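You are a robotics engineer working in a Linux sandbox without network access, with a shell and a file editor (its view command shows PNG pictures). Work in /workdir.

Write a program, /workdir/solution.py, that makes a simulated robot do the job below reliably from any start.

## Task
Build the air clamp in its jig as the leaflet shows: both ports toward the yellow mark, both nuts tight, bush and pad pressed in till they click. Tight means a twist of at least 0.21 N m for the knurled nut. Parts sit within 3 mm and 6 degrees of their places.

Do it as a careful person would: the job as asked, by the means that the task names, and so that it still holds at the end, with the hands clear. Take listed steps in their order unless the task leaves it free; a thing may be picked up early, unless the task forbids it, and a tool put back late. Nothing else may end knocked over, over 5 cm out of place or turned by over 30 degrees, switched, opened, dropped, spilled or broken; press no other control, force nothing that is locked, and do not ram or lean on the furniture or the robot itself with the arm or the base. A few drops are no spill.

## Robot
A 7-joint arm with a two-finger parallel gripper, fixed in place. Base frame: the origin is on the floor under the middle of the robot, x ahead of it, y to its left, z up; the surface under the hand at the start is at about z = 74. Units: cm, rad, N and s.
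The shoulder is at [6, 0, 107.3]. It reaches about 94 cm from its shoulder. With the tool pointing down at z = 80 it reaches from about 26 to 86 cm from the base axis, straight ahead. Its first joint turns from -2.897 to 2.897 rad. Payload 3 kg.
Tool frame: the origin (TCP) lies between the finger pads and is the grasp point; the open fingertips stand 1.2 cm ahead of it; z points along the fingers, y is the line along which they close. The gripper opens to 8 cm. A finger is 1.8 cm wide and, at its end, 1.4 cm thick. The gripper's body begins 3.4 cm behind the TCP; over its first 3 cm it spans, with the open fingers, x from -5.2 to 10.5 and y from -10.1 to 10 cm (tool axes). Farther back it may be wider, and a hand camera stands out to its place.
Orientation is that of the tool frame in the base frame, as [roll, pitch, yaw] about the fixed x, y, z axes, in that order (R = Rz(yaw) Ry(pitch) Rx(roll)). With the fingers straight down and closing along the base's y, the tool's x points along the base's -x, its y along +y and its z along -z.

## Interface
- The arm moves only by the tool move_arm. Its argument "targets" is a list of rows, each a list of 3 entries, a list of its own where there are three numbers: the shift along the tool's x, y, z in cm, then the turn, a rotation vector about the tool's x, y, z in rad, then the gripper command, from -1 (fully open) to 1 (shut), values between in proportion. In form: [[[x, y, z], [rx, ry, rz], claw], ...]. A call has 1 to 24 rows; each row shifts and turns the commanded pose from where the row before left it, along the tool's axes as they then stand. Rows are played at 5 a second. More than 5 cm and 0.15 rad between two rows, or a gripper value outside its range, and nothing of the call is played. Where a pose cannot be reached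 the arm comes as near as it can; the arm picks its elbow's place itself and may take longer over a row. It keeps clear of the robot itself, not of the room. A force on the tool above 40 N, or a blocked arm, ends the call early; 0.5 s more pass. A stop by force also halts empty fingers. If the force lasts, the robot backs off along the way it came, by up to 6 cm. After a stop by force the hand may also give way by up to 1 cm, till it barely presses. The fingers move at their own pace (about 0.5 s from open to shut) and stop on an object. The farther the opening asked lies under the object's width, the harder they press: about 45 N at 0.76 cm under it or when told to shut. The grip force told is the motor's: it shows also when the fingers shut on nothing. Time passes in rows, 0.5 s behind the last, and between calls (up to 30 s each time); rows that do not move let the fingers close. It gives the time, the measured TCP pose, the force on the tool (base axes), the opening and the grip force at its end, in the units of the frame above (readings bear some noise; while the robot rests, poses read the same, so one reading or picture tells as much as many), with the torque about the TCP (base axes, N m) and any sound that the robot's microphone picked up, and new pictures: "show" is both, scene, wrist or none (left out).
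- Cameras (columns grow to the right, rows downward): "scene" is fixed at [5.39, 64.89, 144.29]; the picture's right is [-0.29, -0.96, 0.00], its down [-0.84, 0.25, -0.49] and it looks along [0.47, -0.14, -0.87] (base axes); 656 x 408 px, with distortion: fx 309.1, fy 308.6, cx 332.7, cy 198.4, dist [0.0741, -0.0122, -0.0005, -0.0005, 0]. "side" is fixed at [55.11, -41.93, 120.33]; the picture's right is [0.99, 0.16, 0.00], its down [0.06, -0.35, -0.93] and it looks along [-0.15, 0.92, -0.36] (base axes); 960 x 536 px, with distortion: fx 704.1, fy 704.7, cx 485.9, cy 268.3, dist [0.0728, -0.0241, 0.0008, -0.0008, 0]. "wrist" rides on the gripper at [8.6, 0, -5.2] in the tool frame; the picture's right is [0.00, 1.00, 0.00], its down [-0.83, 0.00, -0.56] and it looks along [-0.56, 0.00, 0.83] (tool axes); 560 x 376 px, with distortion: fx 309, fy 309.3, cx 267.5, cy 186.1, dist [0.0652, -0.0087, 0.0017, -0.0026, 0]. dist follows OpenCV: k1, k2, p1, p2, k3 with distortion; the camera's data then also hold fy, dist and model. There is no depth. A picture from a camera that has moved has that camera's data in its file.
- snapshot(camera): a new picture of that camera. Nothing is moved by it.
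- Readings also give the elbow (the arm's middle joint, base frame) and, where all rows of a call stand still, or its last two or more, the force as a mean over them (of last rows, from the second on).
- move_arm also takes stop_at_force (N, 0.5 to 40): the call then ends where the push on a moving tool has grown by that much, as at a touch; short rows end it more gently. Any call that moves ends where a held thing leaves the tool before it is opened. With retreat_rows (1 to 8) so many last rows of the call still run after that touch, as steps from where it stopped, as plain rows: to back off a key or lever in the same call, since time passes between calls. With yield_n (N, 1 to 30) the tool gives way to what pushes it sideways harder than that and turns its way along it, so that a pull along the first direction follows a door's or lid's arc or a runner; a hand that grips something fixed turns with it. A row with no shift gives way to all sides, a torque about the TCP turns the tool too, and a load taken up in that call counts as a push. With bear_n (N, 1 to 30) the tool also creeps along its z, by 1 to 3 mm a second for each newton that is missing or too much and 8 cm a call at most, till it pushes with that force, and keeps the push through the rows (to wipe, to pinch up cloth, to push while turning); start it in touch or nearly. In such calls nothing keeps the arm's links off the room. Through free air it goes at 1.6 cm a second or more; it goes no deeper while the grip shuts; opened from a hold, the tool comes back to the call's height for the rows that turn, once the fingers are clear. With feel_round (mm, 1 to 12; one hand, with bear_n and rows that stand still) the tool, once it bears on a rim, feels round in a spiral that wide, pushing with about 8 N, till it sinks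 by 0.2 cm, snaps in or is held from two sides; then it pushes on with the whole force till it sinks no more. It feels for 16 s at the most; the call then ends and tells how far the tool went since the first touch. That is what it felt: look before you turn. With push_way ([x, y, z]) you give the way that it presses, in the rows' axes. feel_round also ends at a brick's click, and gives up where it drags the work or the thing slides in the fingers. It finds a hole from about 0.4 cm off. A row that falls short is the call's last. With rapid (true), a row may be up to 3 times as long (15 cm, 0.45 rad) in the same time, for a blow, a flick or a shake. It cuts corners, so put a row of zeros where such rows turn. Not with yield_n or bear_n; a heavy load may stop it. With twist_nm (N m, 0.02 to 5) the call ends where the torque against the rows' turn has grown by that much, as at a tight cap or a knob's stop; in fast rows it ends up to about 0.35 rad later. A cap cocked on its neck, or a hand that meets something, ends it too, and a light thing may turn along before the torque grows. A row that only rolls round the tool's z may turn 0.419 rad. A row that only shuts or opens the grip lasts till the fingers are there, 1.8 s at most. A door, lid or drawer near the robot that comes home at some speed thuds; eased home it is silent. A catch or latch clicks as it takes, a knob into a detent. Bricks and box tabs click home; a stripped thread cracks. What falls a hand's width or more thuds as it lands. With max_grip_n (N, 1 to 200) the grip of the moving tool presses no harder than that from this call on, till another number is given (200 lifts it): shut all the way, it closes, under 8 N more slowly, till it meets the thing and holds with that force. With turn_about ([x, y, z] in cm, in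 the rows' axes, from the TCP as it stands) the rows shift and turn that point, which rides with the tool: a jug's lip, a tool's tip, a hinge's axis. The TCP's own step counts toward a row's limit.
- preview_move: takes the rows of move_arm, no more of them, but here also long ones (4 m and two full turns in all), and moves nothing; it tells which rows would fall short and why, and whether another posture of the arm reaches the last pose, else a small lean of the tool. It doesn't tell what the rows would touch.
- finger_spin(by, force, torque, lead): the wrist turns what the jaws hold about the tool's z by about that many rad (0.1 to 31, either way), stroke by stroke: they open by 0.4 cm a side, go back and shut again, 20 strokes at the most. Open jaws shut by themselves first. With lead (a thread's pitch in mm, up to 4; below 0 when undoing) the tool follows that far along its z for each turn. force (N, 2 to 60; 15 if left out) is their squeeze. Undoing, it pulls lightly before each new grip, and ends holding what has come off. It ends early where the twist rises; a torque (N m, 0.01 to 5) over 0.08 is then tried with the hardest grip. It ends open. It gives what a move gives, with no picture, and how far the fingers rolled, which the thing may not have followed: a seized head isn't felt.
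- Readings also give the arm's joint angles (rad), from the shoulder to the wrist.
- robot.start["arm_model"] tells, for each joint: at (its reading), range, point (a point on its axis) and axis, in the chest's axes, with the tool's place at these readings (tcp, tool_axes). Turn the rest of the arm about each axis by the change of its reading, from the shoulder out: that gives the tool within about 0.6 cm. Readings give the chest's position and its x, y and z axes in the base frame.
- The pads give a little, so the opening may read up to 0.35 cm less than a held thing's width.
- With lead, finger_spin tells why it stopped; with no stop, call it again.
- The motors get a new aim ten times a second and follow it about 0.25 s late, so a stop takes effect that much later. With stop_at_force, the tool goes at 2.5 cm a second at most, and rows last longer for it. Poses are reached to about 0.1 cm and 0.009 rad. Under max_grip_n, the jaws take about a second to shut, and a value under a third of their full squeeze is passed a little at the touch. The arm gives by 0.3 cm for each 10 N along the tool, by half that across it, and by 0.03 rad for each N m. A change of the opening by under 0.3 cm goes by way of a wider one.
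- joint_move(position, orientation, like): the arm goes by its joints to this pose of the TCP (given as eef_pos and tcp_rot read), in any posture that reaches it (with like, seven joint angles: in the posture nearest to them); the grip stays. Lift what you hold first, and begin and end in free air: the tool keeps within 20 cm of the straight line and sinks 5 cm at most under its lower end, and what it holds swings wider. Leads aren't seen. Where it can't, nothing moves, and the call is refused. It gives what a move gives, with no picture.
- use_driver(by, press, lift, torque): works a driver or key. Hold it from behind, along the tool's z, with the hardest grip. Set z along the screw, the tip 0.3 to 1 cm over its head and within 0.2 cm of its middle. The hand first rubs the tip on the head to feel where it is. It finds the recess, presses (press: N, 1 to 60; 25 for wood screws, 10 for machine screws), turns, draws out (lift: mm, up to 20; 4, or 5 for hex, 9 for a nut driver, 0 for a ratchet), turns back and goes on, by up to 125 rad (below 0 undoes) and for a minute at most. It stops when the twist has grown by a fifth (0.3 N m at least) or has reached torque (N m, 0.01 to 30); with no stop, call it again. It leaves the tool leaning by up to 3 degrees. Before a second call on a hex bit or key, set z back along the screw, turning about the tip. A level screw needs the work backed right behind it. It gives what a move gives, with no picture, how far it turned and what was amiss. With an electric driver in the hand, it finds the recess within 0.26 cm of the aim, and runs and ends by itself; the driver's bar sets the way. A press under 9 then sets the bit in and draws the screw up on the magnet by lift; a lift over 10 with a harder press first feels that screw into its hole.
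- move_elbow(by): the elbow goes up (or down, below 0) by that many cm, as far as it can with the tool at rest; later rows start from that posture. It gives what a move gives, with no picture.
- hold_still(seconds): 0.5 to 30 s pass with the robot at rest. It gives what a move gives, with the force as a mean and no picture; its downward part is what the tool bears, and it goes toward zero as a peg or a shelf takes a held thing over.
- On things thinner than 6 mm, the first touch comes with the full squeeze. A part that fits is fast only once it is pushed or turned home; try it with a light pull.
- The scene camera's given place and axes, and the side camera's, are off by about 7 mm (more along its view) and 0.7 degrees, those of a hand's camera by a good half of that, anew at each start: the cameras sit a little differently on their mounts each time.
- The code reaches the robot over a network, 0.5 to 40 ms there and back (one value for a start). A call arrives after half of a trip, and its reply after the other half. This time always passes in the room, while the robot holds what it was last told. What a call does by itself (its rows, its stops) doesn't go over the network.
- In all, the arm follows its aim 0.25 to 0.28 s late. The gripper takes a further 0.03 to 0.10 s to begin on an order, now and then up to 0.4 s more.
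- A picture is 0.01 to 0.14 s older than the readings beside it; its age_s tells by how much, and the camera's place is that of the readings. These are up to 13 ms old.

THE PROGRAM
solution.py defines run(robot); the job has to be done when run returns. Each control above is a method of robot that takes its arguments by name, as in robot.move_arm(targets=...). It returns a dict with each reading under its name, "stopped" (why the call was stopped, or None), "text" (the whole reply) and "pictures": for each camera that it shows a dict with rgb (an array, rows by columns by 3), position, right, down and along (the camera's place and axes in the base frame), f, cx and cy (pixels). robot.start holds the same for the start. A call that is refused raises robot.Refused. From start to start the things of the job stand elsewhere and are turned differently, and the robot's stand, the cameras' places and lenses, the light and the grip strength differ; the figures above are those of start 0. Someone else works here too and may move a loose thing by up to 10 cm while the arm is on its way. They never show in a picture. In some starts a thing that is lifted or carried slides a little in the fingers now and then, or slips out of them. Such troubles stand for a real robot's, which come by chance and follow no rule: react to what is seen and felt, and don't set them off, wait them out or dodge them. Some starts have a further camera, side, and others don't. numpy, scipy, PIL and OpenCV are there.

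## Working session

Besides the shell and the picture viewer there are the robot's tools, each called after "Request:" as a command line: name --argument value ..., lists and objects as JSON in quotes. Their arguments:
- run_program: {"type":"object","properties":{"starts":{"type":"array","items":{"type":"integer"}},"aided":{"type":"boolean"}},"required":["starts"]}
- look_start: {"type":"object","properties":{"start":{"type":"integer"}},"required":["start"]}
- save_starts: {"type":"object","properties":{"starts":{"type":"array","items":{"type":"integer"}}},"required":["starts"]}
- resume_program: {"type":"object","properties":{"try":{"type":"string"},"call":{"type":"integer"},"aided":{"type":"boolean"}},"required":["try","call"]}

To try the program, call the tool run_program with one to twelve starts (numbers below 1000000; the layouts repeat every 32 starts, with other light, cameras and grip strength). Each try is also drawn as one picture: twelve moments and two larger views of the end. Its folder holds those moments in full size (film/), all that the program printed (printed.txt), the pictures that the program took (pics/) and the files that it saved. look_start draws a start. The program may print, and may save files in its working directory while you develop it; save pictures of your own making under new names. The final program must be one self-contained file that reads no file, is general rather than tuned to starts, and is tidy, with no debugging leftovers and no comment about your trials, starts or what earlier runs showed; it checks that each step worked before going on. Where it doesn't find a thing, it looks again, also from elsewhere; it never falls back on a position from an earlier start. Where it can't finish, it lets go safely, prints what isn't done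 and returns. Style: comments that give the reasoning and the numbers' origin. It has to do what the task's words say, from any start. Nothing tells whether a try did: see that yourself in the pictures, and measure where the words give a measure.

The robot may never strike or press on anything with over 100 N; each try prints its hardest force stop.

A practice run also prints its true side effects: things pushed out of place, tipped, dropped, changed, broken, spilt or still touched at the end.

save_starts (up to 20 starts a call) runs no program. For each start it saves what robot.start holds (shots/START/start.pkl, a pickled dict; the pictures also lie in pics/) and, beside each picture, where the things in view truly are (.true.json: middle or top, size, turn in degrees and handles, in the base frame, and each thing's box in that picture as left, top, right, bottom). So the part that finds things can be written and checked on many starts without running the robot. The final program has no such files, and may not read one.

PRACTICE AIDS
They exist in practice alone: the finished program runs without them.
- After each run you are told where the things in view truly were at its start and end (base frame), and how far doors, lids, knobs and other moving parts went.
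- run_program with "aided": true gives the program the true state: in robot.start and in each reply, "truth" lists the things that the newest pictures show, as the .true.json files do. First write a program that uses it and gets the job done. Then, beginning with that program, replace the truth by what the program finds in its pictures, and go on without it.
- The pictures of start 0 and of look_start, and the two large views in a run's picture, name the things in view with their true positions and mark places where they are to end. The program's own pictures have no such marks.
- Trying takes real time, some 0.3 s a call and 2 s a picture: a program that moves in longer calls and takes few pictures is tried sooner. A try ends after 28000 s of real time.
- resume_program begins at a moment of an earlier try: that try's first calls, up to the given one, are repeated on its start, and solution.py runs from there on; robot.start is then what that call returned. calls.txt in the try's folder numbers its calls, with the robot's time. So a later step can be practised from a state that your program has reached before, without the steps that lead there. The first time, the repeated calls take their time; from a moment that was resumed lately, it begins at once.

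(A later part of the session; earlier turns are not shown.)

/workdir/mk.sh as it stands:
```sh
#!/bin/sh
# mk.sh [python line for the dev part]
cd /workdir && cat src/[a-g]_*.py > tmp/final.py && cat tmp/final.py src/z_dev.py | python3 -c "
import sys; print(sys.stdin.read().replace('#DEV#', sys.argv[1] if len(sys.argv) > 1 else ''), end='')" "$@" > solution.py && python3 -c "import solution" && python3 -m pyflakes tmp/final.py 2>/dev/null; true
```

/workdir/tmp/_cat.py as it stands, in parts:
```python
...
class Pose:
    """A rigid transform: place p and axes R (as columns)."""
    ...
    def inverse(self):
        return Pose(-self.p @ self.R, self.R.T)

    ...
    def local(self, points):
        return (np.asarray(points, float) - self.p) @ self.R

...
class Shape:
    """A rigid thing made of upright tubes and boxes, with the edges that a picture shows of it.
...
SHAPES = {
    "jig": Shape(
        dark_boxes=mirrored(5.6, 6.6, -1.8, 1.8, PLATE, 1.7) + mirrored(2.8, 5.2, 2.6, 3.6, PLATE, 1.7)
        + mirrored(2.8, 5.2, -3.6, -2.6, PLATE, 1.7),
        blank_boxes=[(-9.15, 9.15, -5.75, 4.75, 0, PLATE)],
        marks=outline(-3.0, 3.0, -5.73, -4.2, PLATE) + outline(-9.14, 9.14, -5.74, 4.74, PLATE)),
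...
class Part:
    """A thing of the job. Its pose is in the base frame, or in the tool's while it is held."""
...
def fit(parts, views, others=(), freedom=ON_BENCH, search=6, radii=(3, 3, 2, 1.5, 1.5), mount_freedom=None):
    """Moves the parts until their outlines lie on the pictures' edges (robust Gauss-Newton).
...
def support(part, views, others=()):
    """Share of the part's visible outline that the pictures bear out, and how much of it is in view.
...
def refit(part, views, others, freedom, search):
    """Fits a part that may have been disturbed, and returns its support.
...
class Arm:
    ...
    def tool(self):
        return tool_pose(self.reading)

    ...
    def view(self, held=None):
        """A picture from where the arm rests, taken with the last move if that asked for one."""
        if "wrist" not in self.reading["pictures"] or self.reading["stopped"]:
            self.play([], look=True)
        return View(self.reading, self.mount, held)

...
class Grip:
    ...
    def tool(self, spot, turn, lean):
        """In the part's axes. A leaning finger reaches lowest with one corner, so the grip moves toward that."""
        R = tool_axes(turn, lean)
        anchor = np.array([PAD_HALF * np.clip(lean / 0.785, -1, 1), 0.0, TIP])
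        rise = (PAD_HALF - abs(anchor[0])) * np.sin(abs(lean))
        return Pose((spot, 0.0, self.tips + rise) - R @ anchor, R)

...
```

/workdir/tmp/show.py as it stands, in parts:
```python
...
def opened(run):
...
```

```bash
cd /workdir/tmp; cat > t65.py <<'E'
"""replays measure_held on recorded views"""
from show import *
def measure(part,view,others):
    before=part.pose
    score = refit(part, [view], others, (0.3, 0.3, 0.3, 0.1, 0.1, 0.05), 16)
    slid, part.pose = part.pose, before
    fit([part], [view], others, (0.1, 0.1, 0, 0.01, 0.01, 0.01), search=8)
    gain = score - support(part, [view], others)[0]
    kept=part.pose
    if gain > (-0.03 if abs(before.local(slid.p)[2]) > 0.25 else 0.15): part.pose = slid
    return 'slid %s tilt %s sup %.2f | kept %s sup %.2f %s'%(slid.p,np.degrees((view.tool@slid).R[:2,2]).round(1),score,kept.p,score-gain,'ADOPT' if part.pose is slid else '')
for run,kind,a,b in (('036_start86','nut',91,99),('036_start89','nut',85,92),('037_start103','nut',103,110)):
    D,get=opened(run); print(run)
    k,h,p,R=[x for x in D['views'][a]['parts'] if x[1]][0] if any(x[1] for x in D['views'][a]['parts']) else None
    part=Part(k,Pose(p,R)); part.held=True; print(' start',part.pose.p)
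    for n in range(a,b):
        v,fits,others=get(n); others=[o for o in others if not o.held]
        print('  ',n,measure(part,v,others))
E
python3 t65.py; sed -n '/> attempt first nut/,/> run_down/p' ../runs/036_start89/log.txt | grep -v "fit v" | cut -c1-200 | sed -n 1,60p
```

```text
036_start86
 start [-0.06  0.05  2.33]
   91 slid [-0.1   0.01  2.32] tilt [-0.3  0.3] sup 0.97 | kept [-0.11  0.02  2.33] sup 0.97 
   92 slid [-0.1   0.02  2.32] tilt [2.2 1.8] sup 0.94 | kept [-0.11  0.02  2.33] sup 0.94 
   93 slid [-0.09  0.02  2.32] tilt [2.2 1.9] sup 0.92 | kept [-0.12  0.02  2.33] sup 0.94 
   94 slid [-0.09  0.01  2.31] tilt [2.1 1.9] sup 0.92 | kept [-0.11  0.02  2.33] sup 0.95 
   95 slid [-0.06  0.    2.3 ] tilt [1.9 1.8] sup 0.91 | kept [-0.12  0.01  2.33] sup 0.92 
   96 slid [-0.07 -0.    2.3 ] tilt [1.9 1.7] sup 0.95 | kept [-0.12  0.01  2.33] sup 0.95 
   97 slid [ 0.18 -0.05  2.35] tilt [-3.  -1.4] sup 0.96 | kept [-0.02  0.02  2.33] sup 0.58 ADOPT
   98 slid [ 0.09 -0.02  2.38] tilt [3.5 1. ] sup 0.99 | kept [ 0.18 -0.05  2.35] sup 0.97 
036_start89
 start [ 0.02 -0.01  2.22]
   85 slid [ 0.04 -0.    2.21] tilt [0.4 0.4] sup 1.00 | kept [ 0.02 -0.01  2.22] sup 1.00 
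   86 slid [ 0.05 -0.02  2.54] tilt [-0.2 -0.1] sup 0.97 | kept [ 0.3  -0.01  2.22] sup 0.39 ADOPT
   87 slid [ 0.04 -0.02  2.55] tilt [ 3.1 -0.3] sup 0.95 | kept [ 0.05 -0.02  2.54] sup 0.92 
   88 slid [ 0.04 -0.02  2.55] tilt [ 3.1 -0.3] sup 0.92 | kept [ 0.05 -0.02  2.54] sup 0.91 
   89 slid [ 0.06 -0.02  2.54] tilt [ 3.  -0.3] sup 0.93 | kept [ 0.05 -0.02  2.54] sup 0.92 
   90 slid [ 0.03 -0.02  2.55] tilt [ 3.4 -0.5] sup 0.93 | kept [ 0.05 -0.02  2.54] sup 0.95 
   91 slid [ 0.03 -0.02  2.55] tilt [ 3.4 -0.5] sup 0.95 | kept [ 0.05 -0.02  2.54] sup 0.93 
037_start103
 start [0.04 0.   2.32]
   103 slid [-0.    0.04  2.35] tilt [-0.1  0.3] sup 0.97 | kept [0.02 0.04 2.32] sup 0.97 
   104 slid [-0.02  0.04  2.35] tilt [2.2 2.3] sup 0.87 | kept [0.02 0.04 2.32] sup 0.88 
   105 slid [-0.01  0.06  2.35] tilt [2.  2.8] sup 0.87 | kept [0.03 0.04 2.32] sup 0.91 
   106 slid [-0.01  0.05  2.35] tilt [2.  2.7] sup 0.88 | kept [0.03 0.04 2.32] sup 0.91 
   107 slid [-0.03  0.05  2.36] tilt [2.1 2.7] sup 0.89 | kept [0.03 0.04 2.32] sup 0.91 
   108 slid [-0.03  0.05  2.36] tilt [2.1 2.5] sup 0.88 | kept [0.03 0.04 2.32] sup 0.91 
   109 slid [-0.02  0.05  2.36] tilt [2.  2.7] sup 0.88 | kept [0.03 0.04 2.32] sup 0.89 
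> attempt first nut @214
> pick nut 
   #215 t526 move_arm 2  -> 4.41 -0.06 93.31  F[1. 0. 1.]  op 2.85  aim[-0.03 -0.06  0.03]
   #216 t529 move_arm 8  -> 21.18 -11.70 93.29  F[-0. -0.  0.]  op 3.95  aim[-0.01  0.17  0.05]
   #217 t531 move_arm 10 {'show': 'wrist'} -> 21.33 -11.51 83.27  F[0. 0. 1.]  op 3.95  aim[-0.16 -0.01  0.03]
   #218 t536 move_arm 20 {'stop_at_force': 6.0, 'show': 'wrist'} -> 21.09 -11.58 76.34  F[-0.  1. -1.]  op 3.95  aim[ 0.03  0.08 -0.04]
   #219 t537 move_arm 3  -> 21.11 -11.45 76.23  F[ 0.  0. -0.]  op 3.95  aim[0.04 0.04 0.04]
   #220 t538 move_arm 3  -> 21.11 -11.45 76.22  F[-0. -0.  0.]  op 2.84  aim[0.04 0.04 0.05]
   #221 t540 move_arm 7 {'show': 'wrist'} -> 21.16 -11.42 79.13  F[ 1. -1. -1.]  op 2.84  aim[-0.    0.01  0.14]
< pick held (21.17 -11.44 76.91 | yaw 55.5 tilt -0.0 0.1) 
> line_up 91.21 rear block 
   #222 t543 move_arm 8  -> 20.99 -11.45 95.49  F[ 0.  0. -1.]  op 2.84  aim[ 0.17  0.04 -0.06]
   #223 t548 move_arm 23  -> -4.45 0.04 95.54  F[-0.  0. -1.]  op 2.84  aim[ 0.05  0.   -0.11]
   #224 t549 move_arm 5 {'show': 'wrist'} -> -4.45 -0.11 93.51  F[-0. -0. -0.]  op 2.84  aim[ 0.05  0.15 -0.08]
< line_up held (-4.21 0.24 91.19 | yaw -174.1 tilt -2.3 -2.3) 
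> line_up 88.51 rear block 
   #225 t552 move_arm 12 {'stop_at_force': 6.0, 'show': 'wrist'} -> -4.54 -0.23 90.85  F[-0. -0.  0.]  op 2.84  aim[ 0.02 -0.04 -0.  ]
   #226 t554 move_arm 3  -> -4.54 -0.23 90.89  F[-0. -1. -1.]  op 2.84  aim[ 0.04 -0.08 -0.04]
   #227 t555 move_arm 3  -> -4.55 -0.22 90.89  F[ 0. -0.  0.]  op 2.84  aim[ 0.07 -0.12 -0.04]
   #228 t556 move_arm 3  -> -4.47 -0.32 90.96  F[ 1.  0. -1.]  op 2.84  aim[ 0.02 -0.05 -0.11]
   #229 t557 move_arm 3  -> -4.55 -0.23 90.95  F[-0. -0. -0.]  op 2.84  aim[ 0.07 -0.11 -0.1 ]
   #230 t558 move_arm 3  -> -4.49 -0.30 90.94  F[ 0.  0. -1.]  op 2.84  aim[ 0.04 -0.07 -0.09]
< line_up held (-4.35 -0.05 88.60 | yaw -174.4 tilt 0.2 -0.1) 
> lower 87.71 6.00 
   #231 t559 move_arm 8 {'stop_at_force': 6.0} -> -4.45 -0.24 90.84  F[-0. -2.  0.]  op 2.84 stopped in row 4: the force on the tool changed by as much as was asked; the commanded pose now lies on the
< lower held (-4.31 0.02 88.50 | yaw -174.5 tilt 0.0 -0.1) True
   #232 t560 move_arm 2 {'stop_at_force': 15.0} -> -4.48 -0.33 91.17  F[ 1.  0. -0.]  op 2.84  aim[ 0.03 -0.04 -0.02]
> line_up 88.51 rear block 
   #233 t562 move_arm 6 {'stop_at_force': 6.0, 'show': 'wrist'} -> -4.60 -0.21 90.86  F[-1.  0.  0.]  op 2.84  aim[ 0.08 -0.06 -0.01]
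   #234 t563 move_arm 3  -> -4.52 -0.28 90.87  F[-0.  0. -0.]  op 2.84  aim[ 0.06 -0.05 -0.02]
< line_up held (-4.37 -0.02 88.53 | yaw -174.4 tilt 0.1 -0.1) 
> lower 87.71 7.00 
   #235 t565 move_arm 8 {'stop_at_force': 7.0} -> -4.52 -0.25 90.84  F[-1.  0.  0.]  op 2.84 stopped in row 5: the force on the tool changed by as much as was asked; the commanded pose now lies on the
< lower held (-4.37 0.01 88.50 | yaw -174.5 tilt 0.1 -0.0) True
   #236 t566 move_arm 2 {'stop_at_force': 15.0} -> -4.52 -0.28 91.10  F[0. 0. 0.]  op 2.84  aim[ 0.06 -0.05  0.05]
> line_up 88.51 rear block 
   #237 t567 move_arm 5 {'stop_at_force': 6.0, 'show': 'wrist'} -> -4.43 -0.32 90.86  F[-1.  0. -1.]  op 2.84  aim[-0.05  0.02 -0.01]
< line_up held (-4.28 -0.07 88.52 | yaw -174.5 tilt 0.1 -0.0) 
> lower 87.71 8.00 
   #238 t569 move_arm 8 {'stop_at_force': 8.0} -> -4.43 -0.29 90.85  F[-0. -0.  0.]  op 2.84 stopped in row 4: the force on the tool changed by as much as was asked; the commanded pose now lies on the
< lower held (-4.29 -0.03 88.51 | yaw -174.5 tilt 0.1 -0.0) True
   #239 t571 move_arm 9 {'stop_at_force': 15.0} -> -4.60 -0.28 93.72  F[-0.  0. -1.]  op 2.84  aim[ 0.12 -0.03  0.13]
> line_up 91.21 rear block 
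   #240 t572 move_arm 5 {'stop_at_force': 6.0, 'show': 'wrist'} -> -4.60 -0.17 93.44  F[-0. -0. -1.]  op 2.84  aim[ 0.08 -0.04  0.11]
   #241 t574 move_arm 3  -> -4.60 -0.17 93.44  F[-0. -0.  0.]  op 2.84  aim[ 0.13 -0.07  0.11]
   #242 t575 move_arm 3  -> -4.54 -0.25 93.52  F[ 0.  0. -1.]  op 2.84  aim[ 0.13 -0.01  0.03]
< line_up held (-4.39 0.00 91.18 | yaw -174.5 tilt 0.1 -0.0) 
> lower 87.71 9.00 
   #243 t579 move_arm 19 {'stop_at_force': 9.0} -> -4.51 -0.20 90.83  F[-1. -1.  1.]  op 2.84 stopped in row 15: the force on the tool changed by as much as was asked; the commanded pose now lies on t
< lower held (-4.36 0.07 88.49 | yaw -174.4 tilt 0.0 -0.3) True
   #244 t580 move_arm 2 {'stop_at_force': 15.0} -> -4.45 -0.27 91.13  F[ 0.  1. -0.]  op 2.84  aim[0.04 0.   0.02]
> line_up 88.51 rear block 
   #245 t581 move_arm 6 {'stop_at_force': 6.0, 'show': 'wrist'} -> -4.65 -0.33 90.91  F[-1.  0. -1.]  op 2.84  aim[ 0.08 -0.02 -0.06]
   #246 t582 move_arm 3  -> -4.60 -0.24 90.84  F[-1.  0.  2.]  op 2.84  aim[ 0.1  -0.12  0.01]
   #247 t584 move_arm 3  -> -4.53 -0.32 90.84  F[-1.  0.  1.]  op 2.84  aim[ 0.07 -0.11  0.01]
< line_up held (-4.38 -0.07 88.50 | yaw -174.4 tilt 0.3 -0.0) 
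> lower 87.71 9.00 
   #248 t585 move_arm 8 {'stop_at_force': 9.0} -> -4.53 -0.29 90.83  F[-1.  0. -1.]  op 2.84 stopped in row 5: the force on the tool changed by as much as was asked; the commanded pose now lies on the
< lower held (-4.38 -0.02 88.49 | yaw -174.5 tilt 0.1 -0.3) True
   #249 t586 move_arm 2 {'stop_at_force': 15.0} -> -4.55 -0.36 91.12  F[-0.  1. -1.]  op 2.84  aim[ 0.09 -0.07  0.03]
```

```bash
cd /workdir/tmp; cat > t66.py <<'E'
"""replays measure_held on all recorded carries"""
from show import *
import os, collections
if len(sys.argv)>1:
    SHAPES['barrel']=Shape(tubes=[(0, 0, 2.06, 2.33, 0, 8.0, 0.05)]); SHAPES['spacer']=Shape(tubes=[(0, 0, 0.61, 1.2, 0, 2.0, 0.04)], spacing=0.2)
S=collections.defaultdict(list)
for run in sorted(glob.glob('/workdir/runs/03[67]*')):
    D,get=opened(os.path.basename(run)); part=None
    for n,e in enumerate(D['views']):
        h=[x for x in e['parts'] if x[1]]
        if not h or not any(x[1] for x in e['fits']) or h[0][0].endswith('block') or (len(sys.argv)>1 and h[0][0] not in ('barrel','spacer')):
            if not h: part=None
            continue
        if part is None:
            k,_,p,R=h[0]; part=Part(k,Pose(p,R)); part.held=True; cnt=0
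        cnt+=1
        if cnt>3: continue
        view,fits,others=get(n); others=[o for o in others if not o.held and np.linalg.norm(o.pose.p-view.tool.p)<16]
        before=part.pose
        score = refit(part, [view], others, (0.3, 0.3, 0.3, 0.1, 0.1, 0.05), 16)
        slid, part.pose = part.pose, before
        fit([part], [view], others, (0.1, 0.1, 0, 0.01, 0.01, 0.01), search=8)
        gain = score - support(part, [view], others)[0]
        ad=gain > (-0.03 if abs(before.local(slid.p)[2]) > 0.25 else 0.15)
        if ad:
            part.pose=slid; print(os.path.basename(run),n,part.kind,'adopt: move',before.local(slid.p),'tilt %.2f sup %.2f gain %.2f'%((before.inverse()@slid).tilt,score,gain))
        else: S[part.kind].append((score-gain,gain))
for k,v in sorted(S.items()):
    v=np.array(v); print(k,len(v),'sup mean %.2f min %.2f gain mean %.3f p90 %.2f max %.2f'%(v[:,0].mean(),v[:,0].min(),v[:,1].mean(),np.percentile(v[:,1],90),v[:,1].max()))
E
(python3 t66.py old > o_old.txt 2>&1 &); python3 t66.py > o_new.txt 2>&1; cat o_new.txt; echo; cat o_old.txt
```

```text
036_start88 81 washer adopt: move [-0.1  -0.03  0.1 ] tilt 0.07 sup 0.95 gain 0.16
036_start89 77 washer adopt: move [ 0.01 -0.08  0.05] tilt 0.05 sup 0.97 gain 0.15
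036_start89 86 nut adopt: move [-0.01 -0.03 -0.32] tilt 0.01 sup 0.97 gain 0.58
036_start92 78 washer adopt: move [-0.04 -0.04 -0.02] tilt 0.06 sup 0.97 gain 0.16
036_start92 83 washer adopt: move [ 0.02 -0.04  0.01] tilt 0.05 sup 1.00 gain 0.17
036_start93 70 washer adopt: move [-0.04 -0.03  0.11] tilt 0.07 sup 0.91 gain 0.17
036_start93 76 washer adopt: move [0.08 0.02 0.08] tilt 0.10 sup 0.90 gain 0.21
037_start100 71 washer adopt: move [ 0.02 -0.07  0.01] tilt 0.04 sup 0.86 gain 0.25
037_start100 77 washer adopt: move [0.   0.02 0.04] tilt 0.08 sup 0.90 gain 0.32
037_start101 92 washer adopt: move [-0.04 -0.18 -0.23] tilt 0.02 sup 0.94 gain 0.25
037_start102 90 washer adopt: move [ 0.09  0.04 -0.01] tilt 0.09 sup 0.88 gain 0.18
037_start103 17 washer adopt: move [ 0.06 -0.18  0.14] tilt 0.14 sup 0.91 gain 0.23
037_start103 98 washer adopt: move [ 0.   -0.01  0.01] tilt 0.05 sup 0.98 gain 0.22
037_start96 83 washer adopt: move [0.08 0.06 0.06] tilt 0.09 sup 0.97 gain 0.23
037_start97 75 washer adopt: move [-0.07  0.05  0.02] tilt 0.07 sup 0.94 gain 0.15
037_start97 82 nut adopt: move [-0.03 -0.04 -0.39] tilt 0.01 sup 0.92 gain 0.72
037_start98 67 washer adopt: move [-0.08  0.04  0.03] tilt 0.08 sup 0.90 gain 0.16
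037_start98 73 washer adopt: move [-0.09 -0.01  0.02] tilt 0.08 sup 0.93 gain 0.20
037_start99 75 washer adopt: move [0.12 0.07 0.08] tilt 0.08 sup 0.95 gain 0.29
barrel 58 sup mean 0.90 min 0.70 gain mean 0.007 p90 0.04 max 0.15
bush 54 sup mean 0.95 min 0.86 gain mean 0.000 p90 0.01 max 0.02
nut 116 sup mean 0.95 min 0.81 gain mean -0.001 p90 0.01 max 0.04
pad 54 sup mean 0.93 min 0.75 gain mean -0.005 p90 0.02 max 0.13
piston 58 sup mean 0.88 min 0.75 gain mean 0.010 p90 0.05 max 0.11
ring 120 sup mean 0.89 min 0.73 gain mean -0.013 p90 0.04 max 0.14
spacer 54 sup mean 0.89 min 0.70 gain mean 0.005 p90 0.06 max 0.13
washer 93 sup mean 0.88 min 0.64 gain mean 0.032 p90 0.12 max 0.15

036_start86 31 barrel adopt: move [ 0.02 -0.05  0.11] tilt 0.01 sup 0.93 gain 0.16
036_start89 32 barrel adopt: move [ 0.05 -0.07  0.1 ] tilt 0.00 sup 0.94 gain 0.15
037_start95 27 barrel adopt: move [-0.07 -0.01 -0.1 ] tilt 0.02 sup 0.76 gain 0.25
037_start98 27 barrel adopt: move [ 0.04 -0.13  0.09] tilt 0.00 sup 0.98 gain 0.16
037_start99 28 barrel adopt: move [-0.03 -0.05  0.1 ] tilt 0.00 sup 0.94 gain 0.29
barrel 53 sup mean 0.86 min 0.71 gain mean 0.040 p90 0.11 max 0.15
spacer 54 sup mean 0.85 min 0.69 gain mean 0.003 p90 0.07 max 0.10
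```

```bash
cd /workdir; ./mk.sh; wc -l solution.py; df -h . | tail -1
```

```text
2410 solution.py
/dev/vda        252G   11G   71G  14% /
```

Request:
run_program --starts '[104,105,106,107,108,109,110,111,112,113,114,115]'

```text
start 104: the program ran to its end; ended at 1211 s after 571 calls; force stops 1, the hardest at 40 N; side effects: none; picture: runs/038_start104/film.png
truly, at the start (base frame, cm): rear end block middle [44.0, 59.5, 80.6], turned -140.0 degrees; buffer ring middle [28.8, 39.4, 74.4], turned 76.0 degrees; cylinder barrel middle [32.9, 53.1, 78.0], turned -71.0 degrees; piston rod middle [31.3, 68.0, 80.3], turned -87.0 degrees; stroke spacer middle [56.7, 15.6, 75.0], turned -80.0 degrees; buffer ring middle [34.8, 35.6, 74.4], turned -15.0 degrees; front end block middle [64.6, 28.6, 75.3], turned 44.0 degrees; flat washer middle [63.7, 44.3, 76.0], turned -70.0 degrees; flat washer middle [65.1, 40.1, 76.0], turned -70.0 degrees; rod bush middle [23.7, 45.8, 75.1], turned 162.0 degrees; pressure pad middle [36.0, 44.4, 75.0], turned -174.0 degrees; knurled nut middle [53.7, 24.5, 74.9], turned 118.0 degrees; knurled nut middle [40.8, 25.0, 74.9], turned -154.0 degrees
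truly, at the end (base frame, cm): rear end block middle [49.2, 41.4, 81.6], turned -45.0 degrees; buffer ring middle [49.9, 41.9, 82.4], turned 59.0 degrees; cylinder barrel middle [49.9, 42.0, 81.0], turned -88.0 degrees; piston rod middle [49.8, 42.0, 84.7], turned -114.0 degrees; stroke spacer middle [49.9, 41.9, 81.0], turned -53.0 degrees; buffer ring middle [49.8, 42.0, 78.0], turned 10.0 degrees; front end block middle [49.2, 41.4, 85.7], turned -45.0 degrees; flat washer middle [46.7, 45.1, 87.2], turned -46.0 degrees; flat washer middle [53.0, 38.9, 87.2], turned -33.0 degrees; rod bush middle [49.8, 42.0, 86.8], turned 138.0 degrees; pressure pad middle [49.8, 42.0, 91.0], turned -108.0 degrees; knurled nut middle [46.7, 45.1, 88.3], turned -157.0 degrees; knurled nut middle [53.0, 38.9, 88.3], turned -76.0 degrees; washer holder middle [64.3, 42.3, 75.2], turned -70.0 degrees; leaflet middle [76.4, 51.6, 87.3], turned -44.0 degrees
truly, parts that move: top tool cabinet drawer slides from 0 (shut) to 375 (open) mm: 0 at the start, 0 to 0 on the way, 0 at the end
barrel: the barrel is not where it was.

start 105: the program ran to its end; ended at 1202 s after 562 calls; force stops 0; side effects: none; picture: runs/038_start105/film.png
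truly, at the start (base frame, cm): rear end block middle [34.9, 79.7, 80.6], turned -73.0 degrees; buffer ring middle [25.1, 66.1, 74.4], turned -54.0 degrees; cylinder barrel middle [69.6, 44.5, 78.0], turned -62.0 degrees; piston rod middle [31.9, 42.3, 80.3], turned -146.0 degrees; stroke spacer middle [56.0, 26.6, 75.0], turned -127.0 degrees; buffer ring middle [39.2, 63.0, 74.4], turned 72.0 degrees; front end block middle [71.2, 28.0, 75.3], turned 109.0 degrees; flat washer middle [63.1, 55.2, 76.0], turned -58.0 degrees; flat washer middle [65.4, 51.5, 76.0], turned -58.0 degrees; rod bush middle [58.8, 39.5, 75.1], turned -106.0 degrees; pressure pad middle [35.2, 36.0, 75.0], turned -170.0 degrees; knurled nut middle [59.4, 61.4, 74.9], turned 68.0 degrees; knurled nut middle [49.6, 57.4, 74.9], turned 4.0 degrees
truly, at the end (base frame, cm): rear end block middle [49.2, 48.5, 81.6], turned -45.0 degrees; buffer ring middle [49.9, 49.1, 78.0], turned -60.0 degrees; cylinder barrel middle [49.8, 49.1, 81.0], turned -47.0 degrees; piston rod middle [49.9, 49.1, 84.7], turned -163.0 degrees; stroke spacer middle [49.9, 49.1, 81.0], turned -110.0 degrees; buffer ring middle [49.9, 49.0, 82.4], turned 51.0 degrees; front end block middle [49.2, 48.5, 85.7], turned -45.0 degrees; flat washer middle [52.9, 45.9, 87.2], turned -45.0 degrees; flat washer middle [46.7, 52.2, 87.2], turned -36.0 degrees; rod bush middle [49.9, 49.1, 86.8], turned -132.0 degrees; pressure pad middle [49.9, 49.1, 91.0], turned -177.0 degrees; knurled nut middle [53.0, 46.0, 88.3], turned 160.0 degrees; knurled nut middle [46.7, 52.2, 88.3], turned 101.0 degrees; washer holder middle [64.2, 53.4, 75.2], turned -58.0 degrees; leaflet middle [73.0, 69.0, 87.3], turned -47.0 degrees

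start 106: the program ran to its end; ended at 1082 s after 517 calls; force stops 0; side effects: none; picture: runs/038_start106/film.png
truly, at the start (base frame, cm): rear end block middle [33.5, 61.4, 80.6], turned -149.0 degrees; buffer ring middle [31.8, 28.5, 74.4], turned -58.0 degrees; cylinder barrel middle [35.9, 36.5, 78.0], turned -4.0 degrees; piston rod middle [26.7, 50.0, 80.3], turned -49.0 degrees; stroke spacer middle [22.9, 45.7, 75.0], turned -105.0 degrees; buffer ring middle [20.3, 64.6, 74.4], turned -138.0 degrees; front end block middle [66.6, 37.1, 75.3], turned -123.0 degrees; flat washer middle [49.9, 59.5, 76.0], turned -39.0 degrees; flat washer middle [53.3, 56.7, 76.0], turned -39.0 degrees; rod bush middle [31.9, 46.1, 75.1], turned -38.0 degrees; pressure pad middle [39.0, 29.6, 75.0], turned -161.0 degrees; knurled nut middle [57.4, 21.5, 74.9], turned -4.0 degrees; knurled nut middle [66.8, 25.8, 74.9], turned -169.0 degrees; washer holder middle [51.6, 58.1, 75.2], turned -39.0 degrees
truly, at the end (base frame, cm): rear end block middle [45.7, 45.0, 81.6], turned -46.0 degrees; buffer ring middle [46.3, 45.6, 82.4], turned -43.0 degrees; cylinder barrel middle [46.3, 45.6, 81.0], turned -9.0 degrees; piston rod middle [46.3, 45.6, 84.7], turned -74.0 degrees; stroke spacer middle [46.3, 45.6, 81.0], turned -133.0 degrees; buffer ring middle [46.3, 45.6, 78.0], turned -151.0 degrees; front end block middle [45.7, 45.0, 85.7], turned -46.0 degrees; flat washer middle [43.3, 48.7, 87.2], turned -46.0 degrees; flat washer middle [49.3, 42.4, 87.2], turned -31.0 degrees; rod bush middle [46.3, 45.6, 86.8], turned -86.0 degrees; pressure pad middle [46.3, 45.6, 91.0], turned -157.0 degrees; knurled nut middle [49.4, 42.5,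 88.3], turned 101.0 degrees; knurled nut middle [43.2, 48.7, 88.3], turned -81.0 degrees; washer holder middle [51.6, 58.1, 75.2], turned -39.0 degrees; leaflet middle [62.9, 71.1, 87.3], turned -41.0 degrees

start 107: the program ran to its end; ended at 1064 s after 479 calls; force stops 0; side effects: none; picture: runs/038_start107/film.png
truly, at the start (base frame, cm): rear end block middle [27.4, 76.3, 80.6], turned 136.0 degrees; buffer ring middle [2.8, 59.8, 74.4], turned 61.0 degrees; cylinder barrel middle [4.4, 79.4, 78.0], turned 128.0 degrees; piston rod middle [12.1, 42.6, 80.3], turned 42.0 degrees; stroke spacer middle [10.6, 54.7, 75.0], turned -133.0 degrees; buffer ring middle [43.9, 51.8, 74.4], turned 40.0 degrees; front end block middle [62.5, 47.7, 75.3], turned 130.0 degrees; flat washer middle [36.9, 61.5, 76.0], turned -31.0 degrees; flat washer middle [40.7, 59.2, 76.0], turned -31.0 degrees; rod bush middle [16.9, 70.0, 75.1], turned -132.0 degrees; pressure pad middle [21.1, 48.7, 75.0], turned -30.0 degrees; knurled nut middle [26.0, 33.4, 74.9], turned 108.0 degrees; knurled nut middle [22.6, 41.4, 74.9], turned -58.0 degrees
truly, at the end (base frame, cm): rear end block middle [28.1, 55.6, 81.6], turned -45.0 degrees; buffer ring middle [28.7, 56.2, 78.0], turned 4.0 degrees; cylinder barrel middle [28.7, 56.2, 81.0], turned 82.0 degrees; piston rod middle [28.7, 56.2, 84.7], turned 24.0 degrees; stroke spacer middle [28.7, 56.2, 81.0], turned -162.0 degrees; buffer ring middle [28.7, 56.1, 82.4], turned 43.0 degrees; front end block middle [28.1, 55.6, 85.7], turned -46.0 degrees; flat washer middle [31.7, 53.0, 87.2], turned -116.0 degrees; flat washer middle [25.6, 59.3, 87.2], turned -77.0 degrees; rod bush middle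 [28.7, 56.2, 86.8], turned -125.0 degrees; pressure pad middle [28.7, 56.2, 91.0], turned 35.0 degrees; knurled nut middle [25.6, 59.3, 88.3], turned 157.0 degrees; knurled nut middle [31.8, 53.1, 88.3], turned 5.0 degrees; washer holder middle [38.8, 60.3, 75.2], turned -31.0 degrees; leaflet middle [48.7, 78.4, 87.3], turned -44.0 degrees
truly, parts that move: top tool cabinet drawer slides from 0 (shut) to 375 (open) mm: 0 at the start, 0 to 0 on the way, 0 at the end

start 108: the program ran to its end; ended at 1229 s after 530 calls; force stops 0; side effects: none; picture: runs/038_start108/film.png
truly, at the start (base frame, cm): rear end block middle [29.2, 43.0, 80.6], turned 90.0 degrees; buffer ring middle [45.2, 66.1, 74.4], turned -59.0 degrees; cylinder barrel middle [40.9, 47.0, 78.0], turned 150.0 degrees; piston rod middle [49.0, 30.2, 80.3], turned -173.0 degrees; stroke spacer middle [51.2, 51.2, 75.0], turned 84.0 degrees; buffer ring middle [44.4, 53.5, 74.4], turned 8.0 degrees; front end block middle [74.2, 28.8, 75.3], turned -130.0 degrees; flat washer middle [57.9, 55.9, 76.0], turned -5.0 degrees; flat washer middle [62.3, 55.5, 76.0], turned -5.0 degrees; rod bush middle [60.9, 26.7, 75.1], turned 85.0 degrees; pressure pad middle [51.7, 23.9, 75.0], turned 86.0 degrees; knurled nut middle [46.1, 42.5, 74.9], turned -20.0 degrees; knurled nut middle [66.1, 32.7, 74.9], turned -8.0 degrees; washer holder middle [60.1, 55.7, 75.2], turned -5.0 degrees
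truly, at the end (base frame, cm): rear end block middle [56.3, 41.5, 81.6], turned -45.0 degrees; buffer ring middle [56.9, 42.1, 82.4], turned -85.0 degrees; cylinder barrel middle [56.9, 42.1, 81.0], turned 137.0 degrees; piston rod middle [56.9, 42.1, 84.7], turned -171.0 degrees; stroke spacer middle [56.9, 42.1, 81.0], turned 31.0 degrees; buffer ring middle [56.9, 42.1, 78.0], turned 35.0 degrees; front end block middle [56.3, 41.5, 85.7], turned -45.0 degrees; flat washer middle [60.0, 39.0, 87.2], turned -36.0 degrees; flat washer middle [53.8, 45.2, 87.2], turned 80.0 degrees; rod bush middle [56.9, 42.1, 86.8], turned 91.0 degrees; pressure pad middle [56.9, 42.1, 91.0], turned 91.0 degrees; knurled nut middle [60.0, 39.0, 88.3], turned 114.0 degrees; knurled nut middle [53.8, 45.2, 88.3], turned 55.0 degrees; washer holder middle [60.1, 55.7, 75.2], turned -5.0 degrees; leaflet middle [77.8, 63.0, 87.3], turned -50.0 degrees
barrel: the barrel is not where it was.

start 109: the program ran to its end; ended at 1128 s after 526 calls; force stops 0; side effects: none; picture: runs/038_start109/film.png
truly, at the start (base frame, cm): rear end block middle [13.4, 56.1, 80.6], turned -37.0 degrees; buffer ring middle [18.8, 43.0, 74.4], turned 125.0 degrees; cylinder barrel middle [33.2, 60.6, 78.0], turned -134.0 degrees; piston rod middle [39.2, 68.0, 80.3], turned -172.0 degrees; stroke spacer middle [35.9, 39.0, 75.0], turned 149.0 degrees; buffer ring middle [24.7, 40.2, 74.4], turned -177.0 degrees; front end block middle [71.0, 34.0, 75.3], turned -124.0 degrees; flat washer middle [54.8, 53.7, 76.0], turned -26.0 degrees; flat washer middle [58.8, 51.8, 76.0], turned -26.0 degrees; rod bush middle [52.8, 29.6, 75.1], turned -89.0 degrees; pressure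 pad middle [51.7, 60.3, 75.0], turned 117.0 degrees; knurled nut middle [57.7, 22.0, 74.9], turned 68.0 degrees; knurled nut middle [60.3, 40.5, 74.9], turned -117.0 degrees
truly, at the end (base frame, cm): rear end block middle [45.7, 45.0, 81.6], turned -45.0 degrees; buffer ring middle [46.3, 45.6, 78.0], turned -120.0 degrees; cylinder barrel middle [46.3, 45.6, 81.0], turned -120.0 degrees; piston rod middle [46.3, 45.6, 84.7], turned 173.0 degrees; stroke spacer middle [46.4, 45.6, 81.0], turned 155.0 degrees; buffer ring middle [46.4, 45.6, 82.4], turned 158.0 degrees; front end block middle [45.7, 45.0, 85.7], turned -45.0 degrees; flat washer middle [49.4, 42.5, 87.2], turned -127.0 degrees; flat washer middle [43.2, 48.7, 87.2], turned -97.0 degrees; rod bush middle [46.3, 45.6, 86.8], turned -73.0 degrees; pressure pad middle [46.3, 45.6, 91.0], turned 131.0 degrees; knurled nut middle [43.2, 48.7, 88.3], turned 148.0 degrees; knurled nut middle [49.4, 42.5, 88.3], turned -64.0 degrees; washer holder middle [56.8, 52.7, 75.2], turned -26.0 degrees; leaflet middle [68.7, 65.0, 87.3], turned -48.0 degrees
barrel: the barrel is not where it was.

start 110: the program ran to its end; ended at 2257 s after 812 calls; force stops 0; side effects: none; picture: runs/038_start110/film.png
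truly, at the start (base frame, cm): rear end block middle [27.0, 64.7, 80.6], turned -131.0 degrees; buffer ring middle [36.0, 29.4, 74.4], turned 66.0 degrees; cylinder barrel middle [35.8, 45.8, 78.0], turned 56.0 degrees; piston rod middle [24.0, 44.2, 80.3], turned 100.0 degrees; stroke spacer middle [65.6, 45.6, 75.0], turned -148.0 degrees; buffer ring middle [52.7, 51.7, 74.4], turned -5.0 degrees; front end block middle [66.8, 17.8, 75.3], turned -112.0 degrees; flat washer middle [58.3, 54.4, 76.0], turned -35.0 degrees; flat washer middle [61.9, 51.9, 76.0], turned -35.0 degrees; rod bush middle [60.8, 26.6, 75.1], turned 92.0 degrees; pressure pad middle [40.9, 35.3, 75.0], turned 135.0 degrees; knurled nut middle [75.1, 39.5, 74.9], turned 150.0 degrees; knurled nut middle [50.0, 26.7, 74.9], turned 146.0 degrees
truly, at the end (base frame, cm): rear end block middle [49.2, 41.5, 81.6], turned -45.0 degrees; buffer ring middle [49.8, 42.1, 78.0], turned 98.0 degrees; cylinder barrel middle [49.8, 42.1, 81.0], turned 18.0 degrees; piston rod middle [49.8, 42.1, 84.7], turned 75.0 degrees; stroke spacer middle [49.8, 42.1, 81.0], turned -147.0 degrees; buffer ring middle [49.8, 42.0, 82.4], turned -141.0 degrees; front end block middle [49.2, 41.4, 85.7], turned -45.0 degrees; flat washer middle [46.7, 45.2, 87.2], turned -35.0 degrees; flat washer middle [52.9, 38.9, 87.2], turned -36.0 degrees; rod bush middle [49.8, 42.0, 86.8], turned 106.0 degrees; pressure pad middle [49.8, 42.1, 91.0], turned -169.0 degrees; knurled nut middle [52.9, 39.0, 88.3], turned -86.0 degrees; knurled nut middle [46.7, 45.2, 88.3], turned -118.0 degrees; washer holder middle [60.1, 53.1, 75.2], turned -35.0 degrees; leaflet middle [73.6, 62.2, 87.3], turned -41.0 degrees
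first nut: the nut slipped out.

start 111: the program ran to its end; ended at 1044 s after 485 calls; force stops 0; side effects: none; picture: runs/038_start111/film.png
truly, at the start (base frame, cm): rear end block middle [50.3, 58.1, 80.6], turned 77.0 degrees; buffer ring middle [41.2, 73.4, 74.4], turned 105.0 degrees; cylinder barrel middle [29.4, 55.9, 78.0], turned -33.0 degrees; piston rod middle [35.4, 61.4, 80.3], turned 88.0 degrees; stroke spacer middle [37.0, 43.2, 75.0], turned -24.0 degrees; buffer ring middle [45.9, 36.7, 74.4], turned 105.0 degrees; front end block middle [69.8, 31.9, 75.3], turned -121.0 degrees; flat washer middle [65.8, 51.4, 76.0], turned -53.0 degrees; flat washer middle [68.4, 47.9, 76.0], turned -53.0 degrees; rod bush middle [44.0, 29.7, 75.1], turned -2.0 degrees; pressure pad middle [61.2, 25.4, 75.0], turned -35.0 degrees; knurled nut middle [66.5, 14.7, 74.9], turned -146.0 degrees; knurled nut middle [50.0, 27.2, 74.9], turned -23.0 degrees
truly, at the end (base frame, cm): rear end block middle [56.3, 41.4, 81.6], turned -45.0 degrees; buffer ring middle [56.9, 42.0, 82.4], turned 69.0 degrees; cylinder barrel middle [56.9, 42.0, 81.0], turned -25.0 degrees; piston rod middle [56.9, 42.0, 84.7], turned 62.0 degrees; stroke spacer middle [56.9, 42.0, 81.0], turned -40.0 degrees; buffer ring middle [56.9, 42.0, 78.0], turned 100.0 degrees; front end block middle [56.3, 41.4, 85.7], turned -45.0 degrees; flat washer middle [53.8, 45.1, 87.2], turned -46.0 degrees; flat washer middle [60.0, 38.9, 87.2], turned -35.0 degrees; rod bush middle [56.9, 42.0, 86.8], turned 40.0 degrees; pressure pad middle [56.9, 42.0, 91.0], turned -30.0 degrees; knurled nut middle [60.0, 38.9, 88.3], turned -37.0 degrees; knurled nut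 middle [53.8, 45.1, 88.3], turned 75.0 degrees; washer holder middle [67.1, 49.6, 75.2], turned -54.0 degrees; leaflet middle [70.5, 68.9, 87.3], turned -48.0 degrees
truly, parts that move: top tool cabinet drawer slides from 0 (shut) to 375 (open) mm: 0 at the start, 0 to 0 on the way, 0 at the end; second tool cabinet drawer slides from 0 (shut) to 375 (open) mm: 0 at the start, 0 to 0 on the way, 0 at the end
bush: the bush is not where it was.

start 112: the program ran to its end; ended at 1101 s after 519 calls; force stops 0; side effects: none; picture: runs/038_start112/film.png
truly, at the start (base frame, cm): rear end block middle [35.4, 64.3, 80.6], turned -69.0 degrees; buffer ring middle [53.3, 58.6, 74.4], turned -64.0 degrees; cylinder barrel middle [24.5, 52.3, 78.0], turned -63.0 degrees; piston rod middle [44.1, 54.0, 80.3], turned -62.0 degrees; stroke spacer middle [38.2, 34.2, 75.0], turned 10.0 degrees; buffer ring middle [33.9, 46.7, 74.4], turned -126.0 degrees; front end block middle [58.1, 20.1, 75.3], turned 45.0 degrees; flat washer middle [56.9, 49.1, 76.0], turned -49.0 degrees; flat washer middle [59.8, 45.8, 76.0], turned -49.0 degrees; rod bush middle [41.2, 45.2, 75.1], turned -33.0 degrees; pressure pad middle [50.3, 51.0, 75.0], turned -109.0 degrees; knurled nut middle [61.1, 8.3, 74.9], turned -143.0 degrees; knurled nut middle [41.2, 26.8, 74.9], turned 78.0 degrees; washer holder middle [58.4, 47.5, 75.2], turned -49.0 degrees
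truly, at the end (base frame, cm): rear end block middle [52.8, 37.9, 81.6], turned -45.0 degrees; buffer ring middle [53.4, 38.6, 82.4], turned -50.0 degrees; cylinder barrel middle [53.4, 38.5, 81.0], turned -92.0 degrees; piston rod middle [53.4, 38.6, 84.7], turned -83.0 degrees; stroke spacer middle [53.4, 38.6, 81.0], turned -3.0 degrees; buffer ring middle [53.4, 38.5, 78.0], turned -149.0 degrees; front end block middle [52.8, 38.0, 85.7], turned -45.0 degrees; flat washer middle [50.2, 41.6, 87.2], turned -68.0 degrees; flat washer middle [56.5, 35.5, 87.2], turned -175.0 degrees; rod bush middle [53.4, 38.6, 86.8], turned -66.0 degrees; pressure pad middle [53.4, 38.6, 91.0], turned -152.0 degrees; knurled nut middle [50.2, 41.6, 88.3], turned -33.0 degrees; knurled nut middle [56.5, 35.4, 88.3], turned 146.0 degrees; washer holder middle [58.4, 47.5, 75.2], turned -49.0 degrees; leaflet middle [71.4, 62.3, 87.3], turned -39.0 degrees

start 113: the program ran to its end; ended at 1054 s after 504 calls; force stops 0; side effects: none; picture: runs/038_start113/film.png
truly, at the start (base frame, cm): rear end block middle [35.7, 56.5, 80.6], turned 62.0 degrees; buffer ring middle [48.1, 18.6, 74.4], turned -131.0 degrees; cylinder barrel middle [26.5, 60.1, 78.0], turned -134.0 degrees; piston rod middle [16.0, 57.4, 80.3], turned 178.0 degrees; stroke spacer middle [54.6, 32.8, 75.0], turned 45.0 degrees; buffer ring middle [33.0, 67.0, 74.4], turned 22.0 degrees; front end block middle [57.9, 26.1, 75.3], turned -131.0 degrees; flat washer middle [52.8, 47.6, 76.0], turned -64.0 degrees; flat washer middle [54.8, 43.6, 76.0], turned -64.0 degrees; rod bush middle [33.5, 34.1, 75.1], turned 114.0 degrees; pressure pad middle [26.3, 45.1, 75.0],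 turned 10.0 degrees; knurled nut middle [28.8, 26.9, 74.9], turned 47.0 degrees; knurled nut middle [53.7, 13.0, 74.9], turned -155.0 degrees; washer holder middle [53.8, 45.6, 75.2], turned -64.0 degrees
truly, at the end (base frame, cm): rear end block middle [42.2, 41.5, 81.6], turned -45.0 degrees; buffer ring middle [42.7, 42.1, 78.0], turned 105.0 degrees; cylinder barrel middle [42.8, 42.1, 81.0], turned 179.0 degrees; piston rod middle [42.7, 42.1, 84.7], turned 140.0 degrees; stroke spacer middle [42.7, 42.2, 81.0], turned 27.0 degrees; buffer ring middle [42.7, 42.1, 82.4], turned 55.0 degrees; front end block middle [42.1, 41.5, 85.7], turned -45.0 degrees; flat washer middle [45.9, 39.0, 87.2], turned -175.0 degrees; flat washer middle [39.6, 45.2, 87.2], turned -114.0 degrees; rod bush middle [42.7, 42.1, 86.8], turned 139.0 degrees; pressure pad middle [42.7, 42.1, 91.0], turned -15.0 degrees; knurled nut middle [39.7, 45.2, 88.3], turned 76.0 degrees; knurled nut middle [45.9, 39.0, 88.3], turned -18.0 degrees; washer holder middle [53.8, 45.6, 75.2], turned -64.0 degrees; leaflet middle [62.6, 61.9, 87.3], turned -35.0 degrees

start 114: the program ran to its end; ended at 1063 s after 496 calls; force stops 0; side effects: none; picture: runs/038_start114/film.png
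truly, at the start (base frame, cm): rear end block middle [39.7, 54.6, 80.6], turned -101.0 degrees; buffer ring middle [40.1, 16.7, 74.4], turned 138.0 degrees; cylinder barrel middle [54.6, 12.2, 78.0], turned 35.0 degrees; piston rod middle [36.5, 41.3, 80.3], turned 172.0 degrees; stroke spacer middle [34.5, 31.3, 75.0], turned -25.0 degrees; buffer ring middle [74.0, 8.6, 74.4], turned -72.0 degrees; front end block middle [70.0, 19.9, 75.3], turned 69.0 degrees; flat washer middle [60.8, 42.2, 76.0], turned -37.0 degrees; flat washer middle [64.3, 39.6, 76.0], turned -37.0 degrees; rod bush middle [41.3, 28.7, 75.1], turned 119.0 degrees; pressure pad middle [44.7, 19.2, 75.0], turned -112.0 degrees; knurled nut middle [57.9, 47.9, 74.9], turned -126.0 degrees; knurled nut middle [82.5, 14.7, 74.9], turned 138.0 degrees
truly, at the end (base frame, cm): rear end block middle [52.8, 30.8, 81.6], turned -46.0 degrees; buffer ring middle [53.4, 31.4, 82.4], turned 164.0 degrees; cylinder barrel middle [53.4, 31.4, 81.0], turned 60.0 degrees; piston rod middle [53.4, 31.4, 84.7], turned 149.0 degrees; stroke spacer middle [53.4, 31.3, 81.0], turned -41.0 degrees; buffer ring middle [53.4, 31.4, 78.0], turned -179.0 degrees; front end block middle [52.8, 30.8, 85.7], turned -46.0 degrees; flat washer middle [50.4, 34.5, 87.2], turned -37.0 degrees; flat washer middle [56.5, 28.2, 87.2], turned -8.0 degrees; rod bush middle [53.4, 31.4, 86.8], turned 154.0 degrees; pressure pad middle [53.4, 31.4, 91.0], turned -105.0 degrees; knurled nut middle [56.5, 28.3, 88.3], turned -37.0 degrees; knurled nut middle [50.3, 34.6, 88.3], turned -120.0 degrees; washer holder middle [62.6, 40.9, 75.2], turned -37.0 degrees; leaflet middle [78.1, 51.6, 87.3], turned -44.0 degrees

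start 115: the program ran to its end; ended at 1155 s after 526 calls; force stops 0; side effects: none; picture: runs/038_start115/film.png
truly, at the start (base frame, cm): rear end block middle [41.2, 57.7, 80.6], turned 145.0 degrees; buffer ring middle [26.4, 53.9, 74.4], turned -49.0 degrees; cylinder barrel middle [49.1, 73.6, 78.0], turned -68.0 degrees; piston rod middle [32.3, 40.1, 80.3], turned 61.0 degrees; stroke spacer middle [75.7, 40.0, 75.0], turned 99.0 degrees; buffer ring middle [60.0, 62.6, 74.4], turned -145.0 degrees; front end block middle [82.1, 26.8, 75.3], turned -164.0 degrees; flat washer middle [63.5, 55.7, 76.0], turned -79.0 degrees; flat washer middle [64.3, 51.3, 76.0], turned -79.0 degrees; rod bush middle [33.1, 50.2, 75.1], turned -116.0 degrees; pressure pad middle [52.5, 24.6, 75.0], turned 154.0 degrees; knurled nut middle [65.0, 29.8, 74.9], turned 92.0 degrees; knurled nut middle [74.6, 12.8, 74.9], turned -76.0 degrees
truly, at the end (base frame, cm): rear end block middle [56.3, 41.4, 81.6], turned -45.0 degrees; buffer ring middle [56.9, 42.1, 78.0], turned -31.0 degrees; cylinder barrel middle [56.9, 42.1, 81.0], turned -65.0 degrees; piston rod middle [56.9, 42.0, 84.7], turned 35.0 degrees; stroke spacer middle [56.9, 42.0, 81.0], turned 104.0 degrees; buffer ring middle [56.9, 42.1, 82.4], turned -83.0 degrees; front end block middle [56.3, 41.5, 85.7], turned -45.0 degrees; flat washer middle [53.8, 45.2, 87.2], turned -76.0 degrees; flat washer middle [60.0, 39.0, 87.2], turned 179.0 degrees; rod bush middle [56.9, 42.1, 86.8], turned -140.0 degrees; pressure pad middle [56.9, 42.0, 91.0], turned 161.0 degrees; knurled nut middle [53.8, 45.1, 88.3], turned 170.0 degrees; knurled nut middle [60.0, 38.9, 88.3], turned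 45.0 degrees; washer holder middle [63.9, 53.5, 75.2], turned -79.0 degrees; leaflet middle [81.6, 61.2, 87.3], turned -43.0 degrees
```

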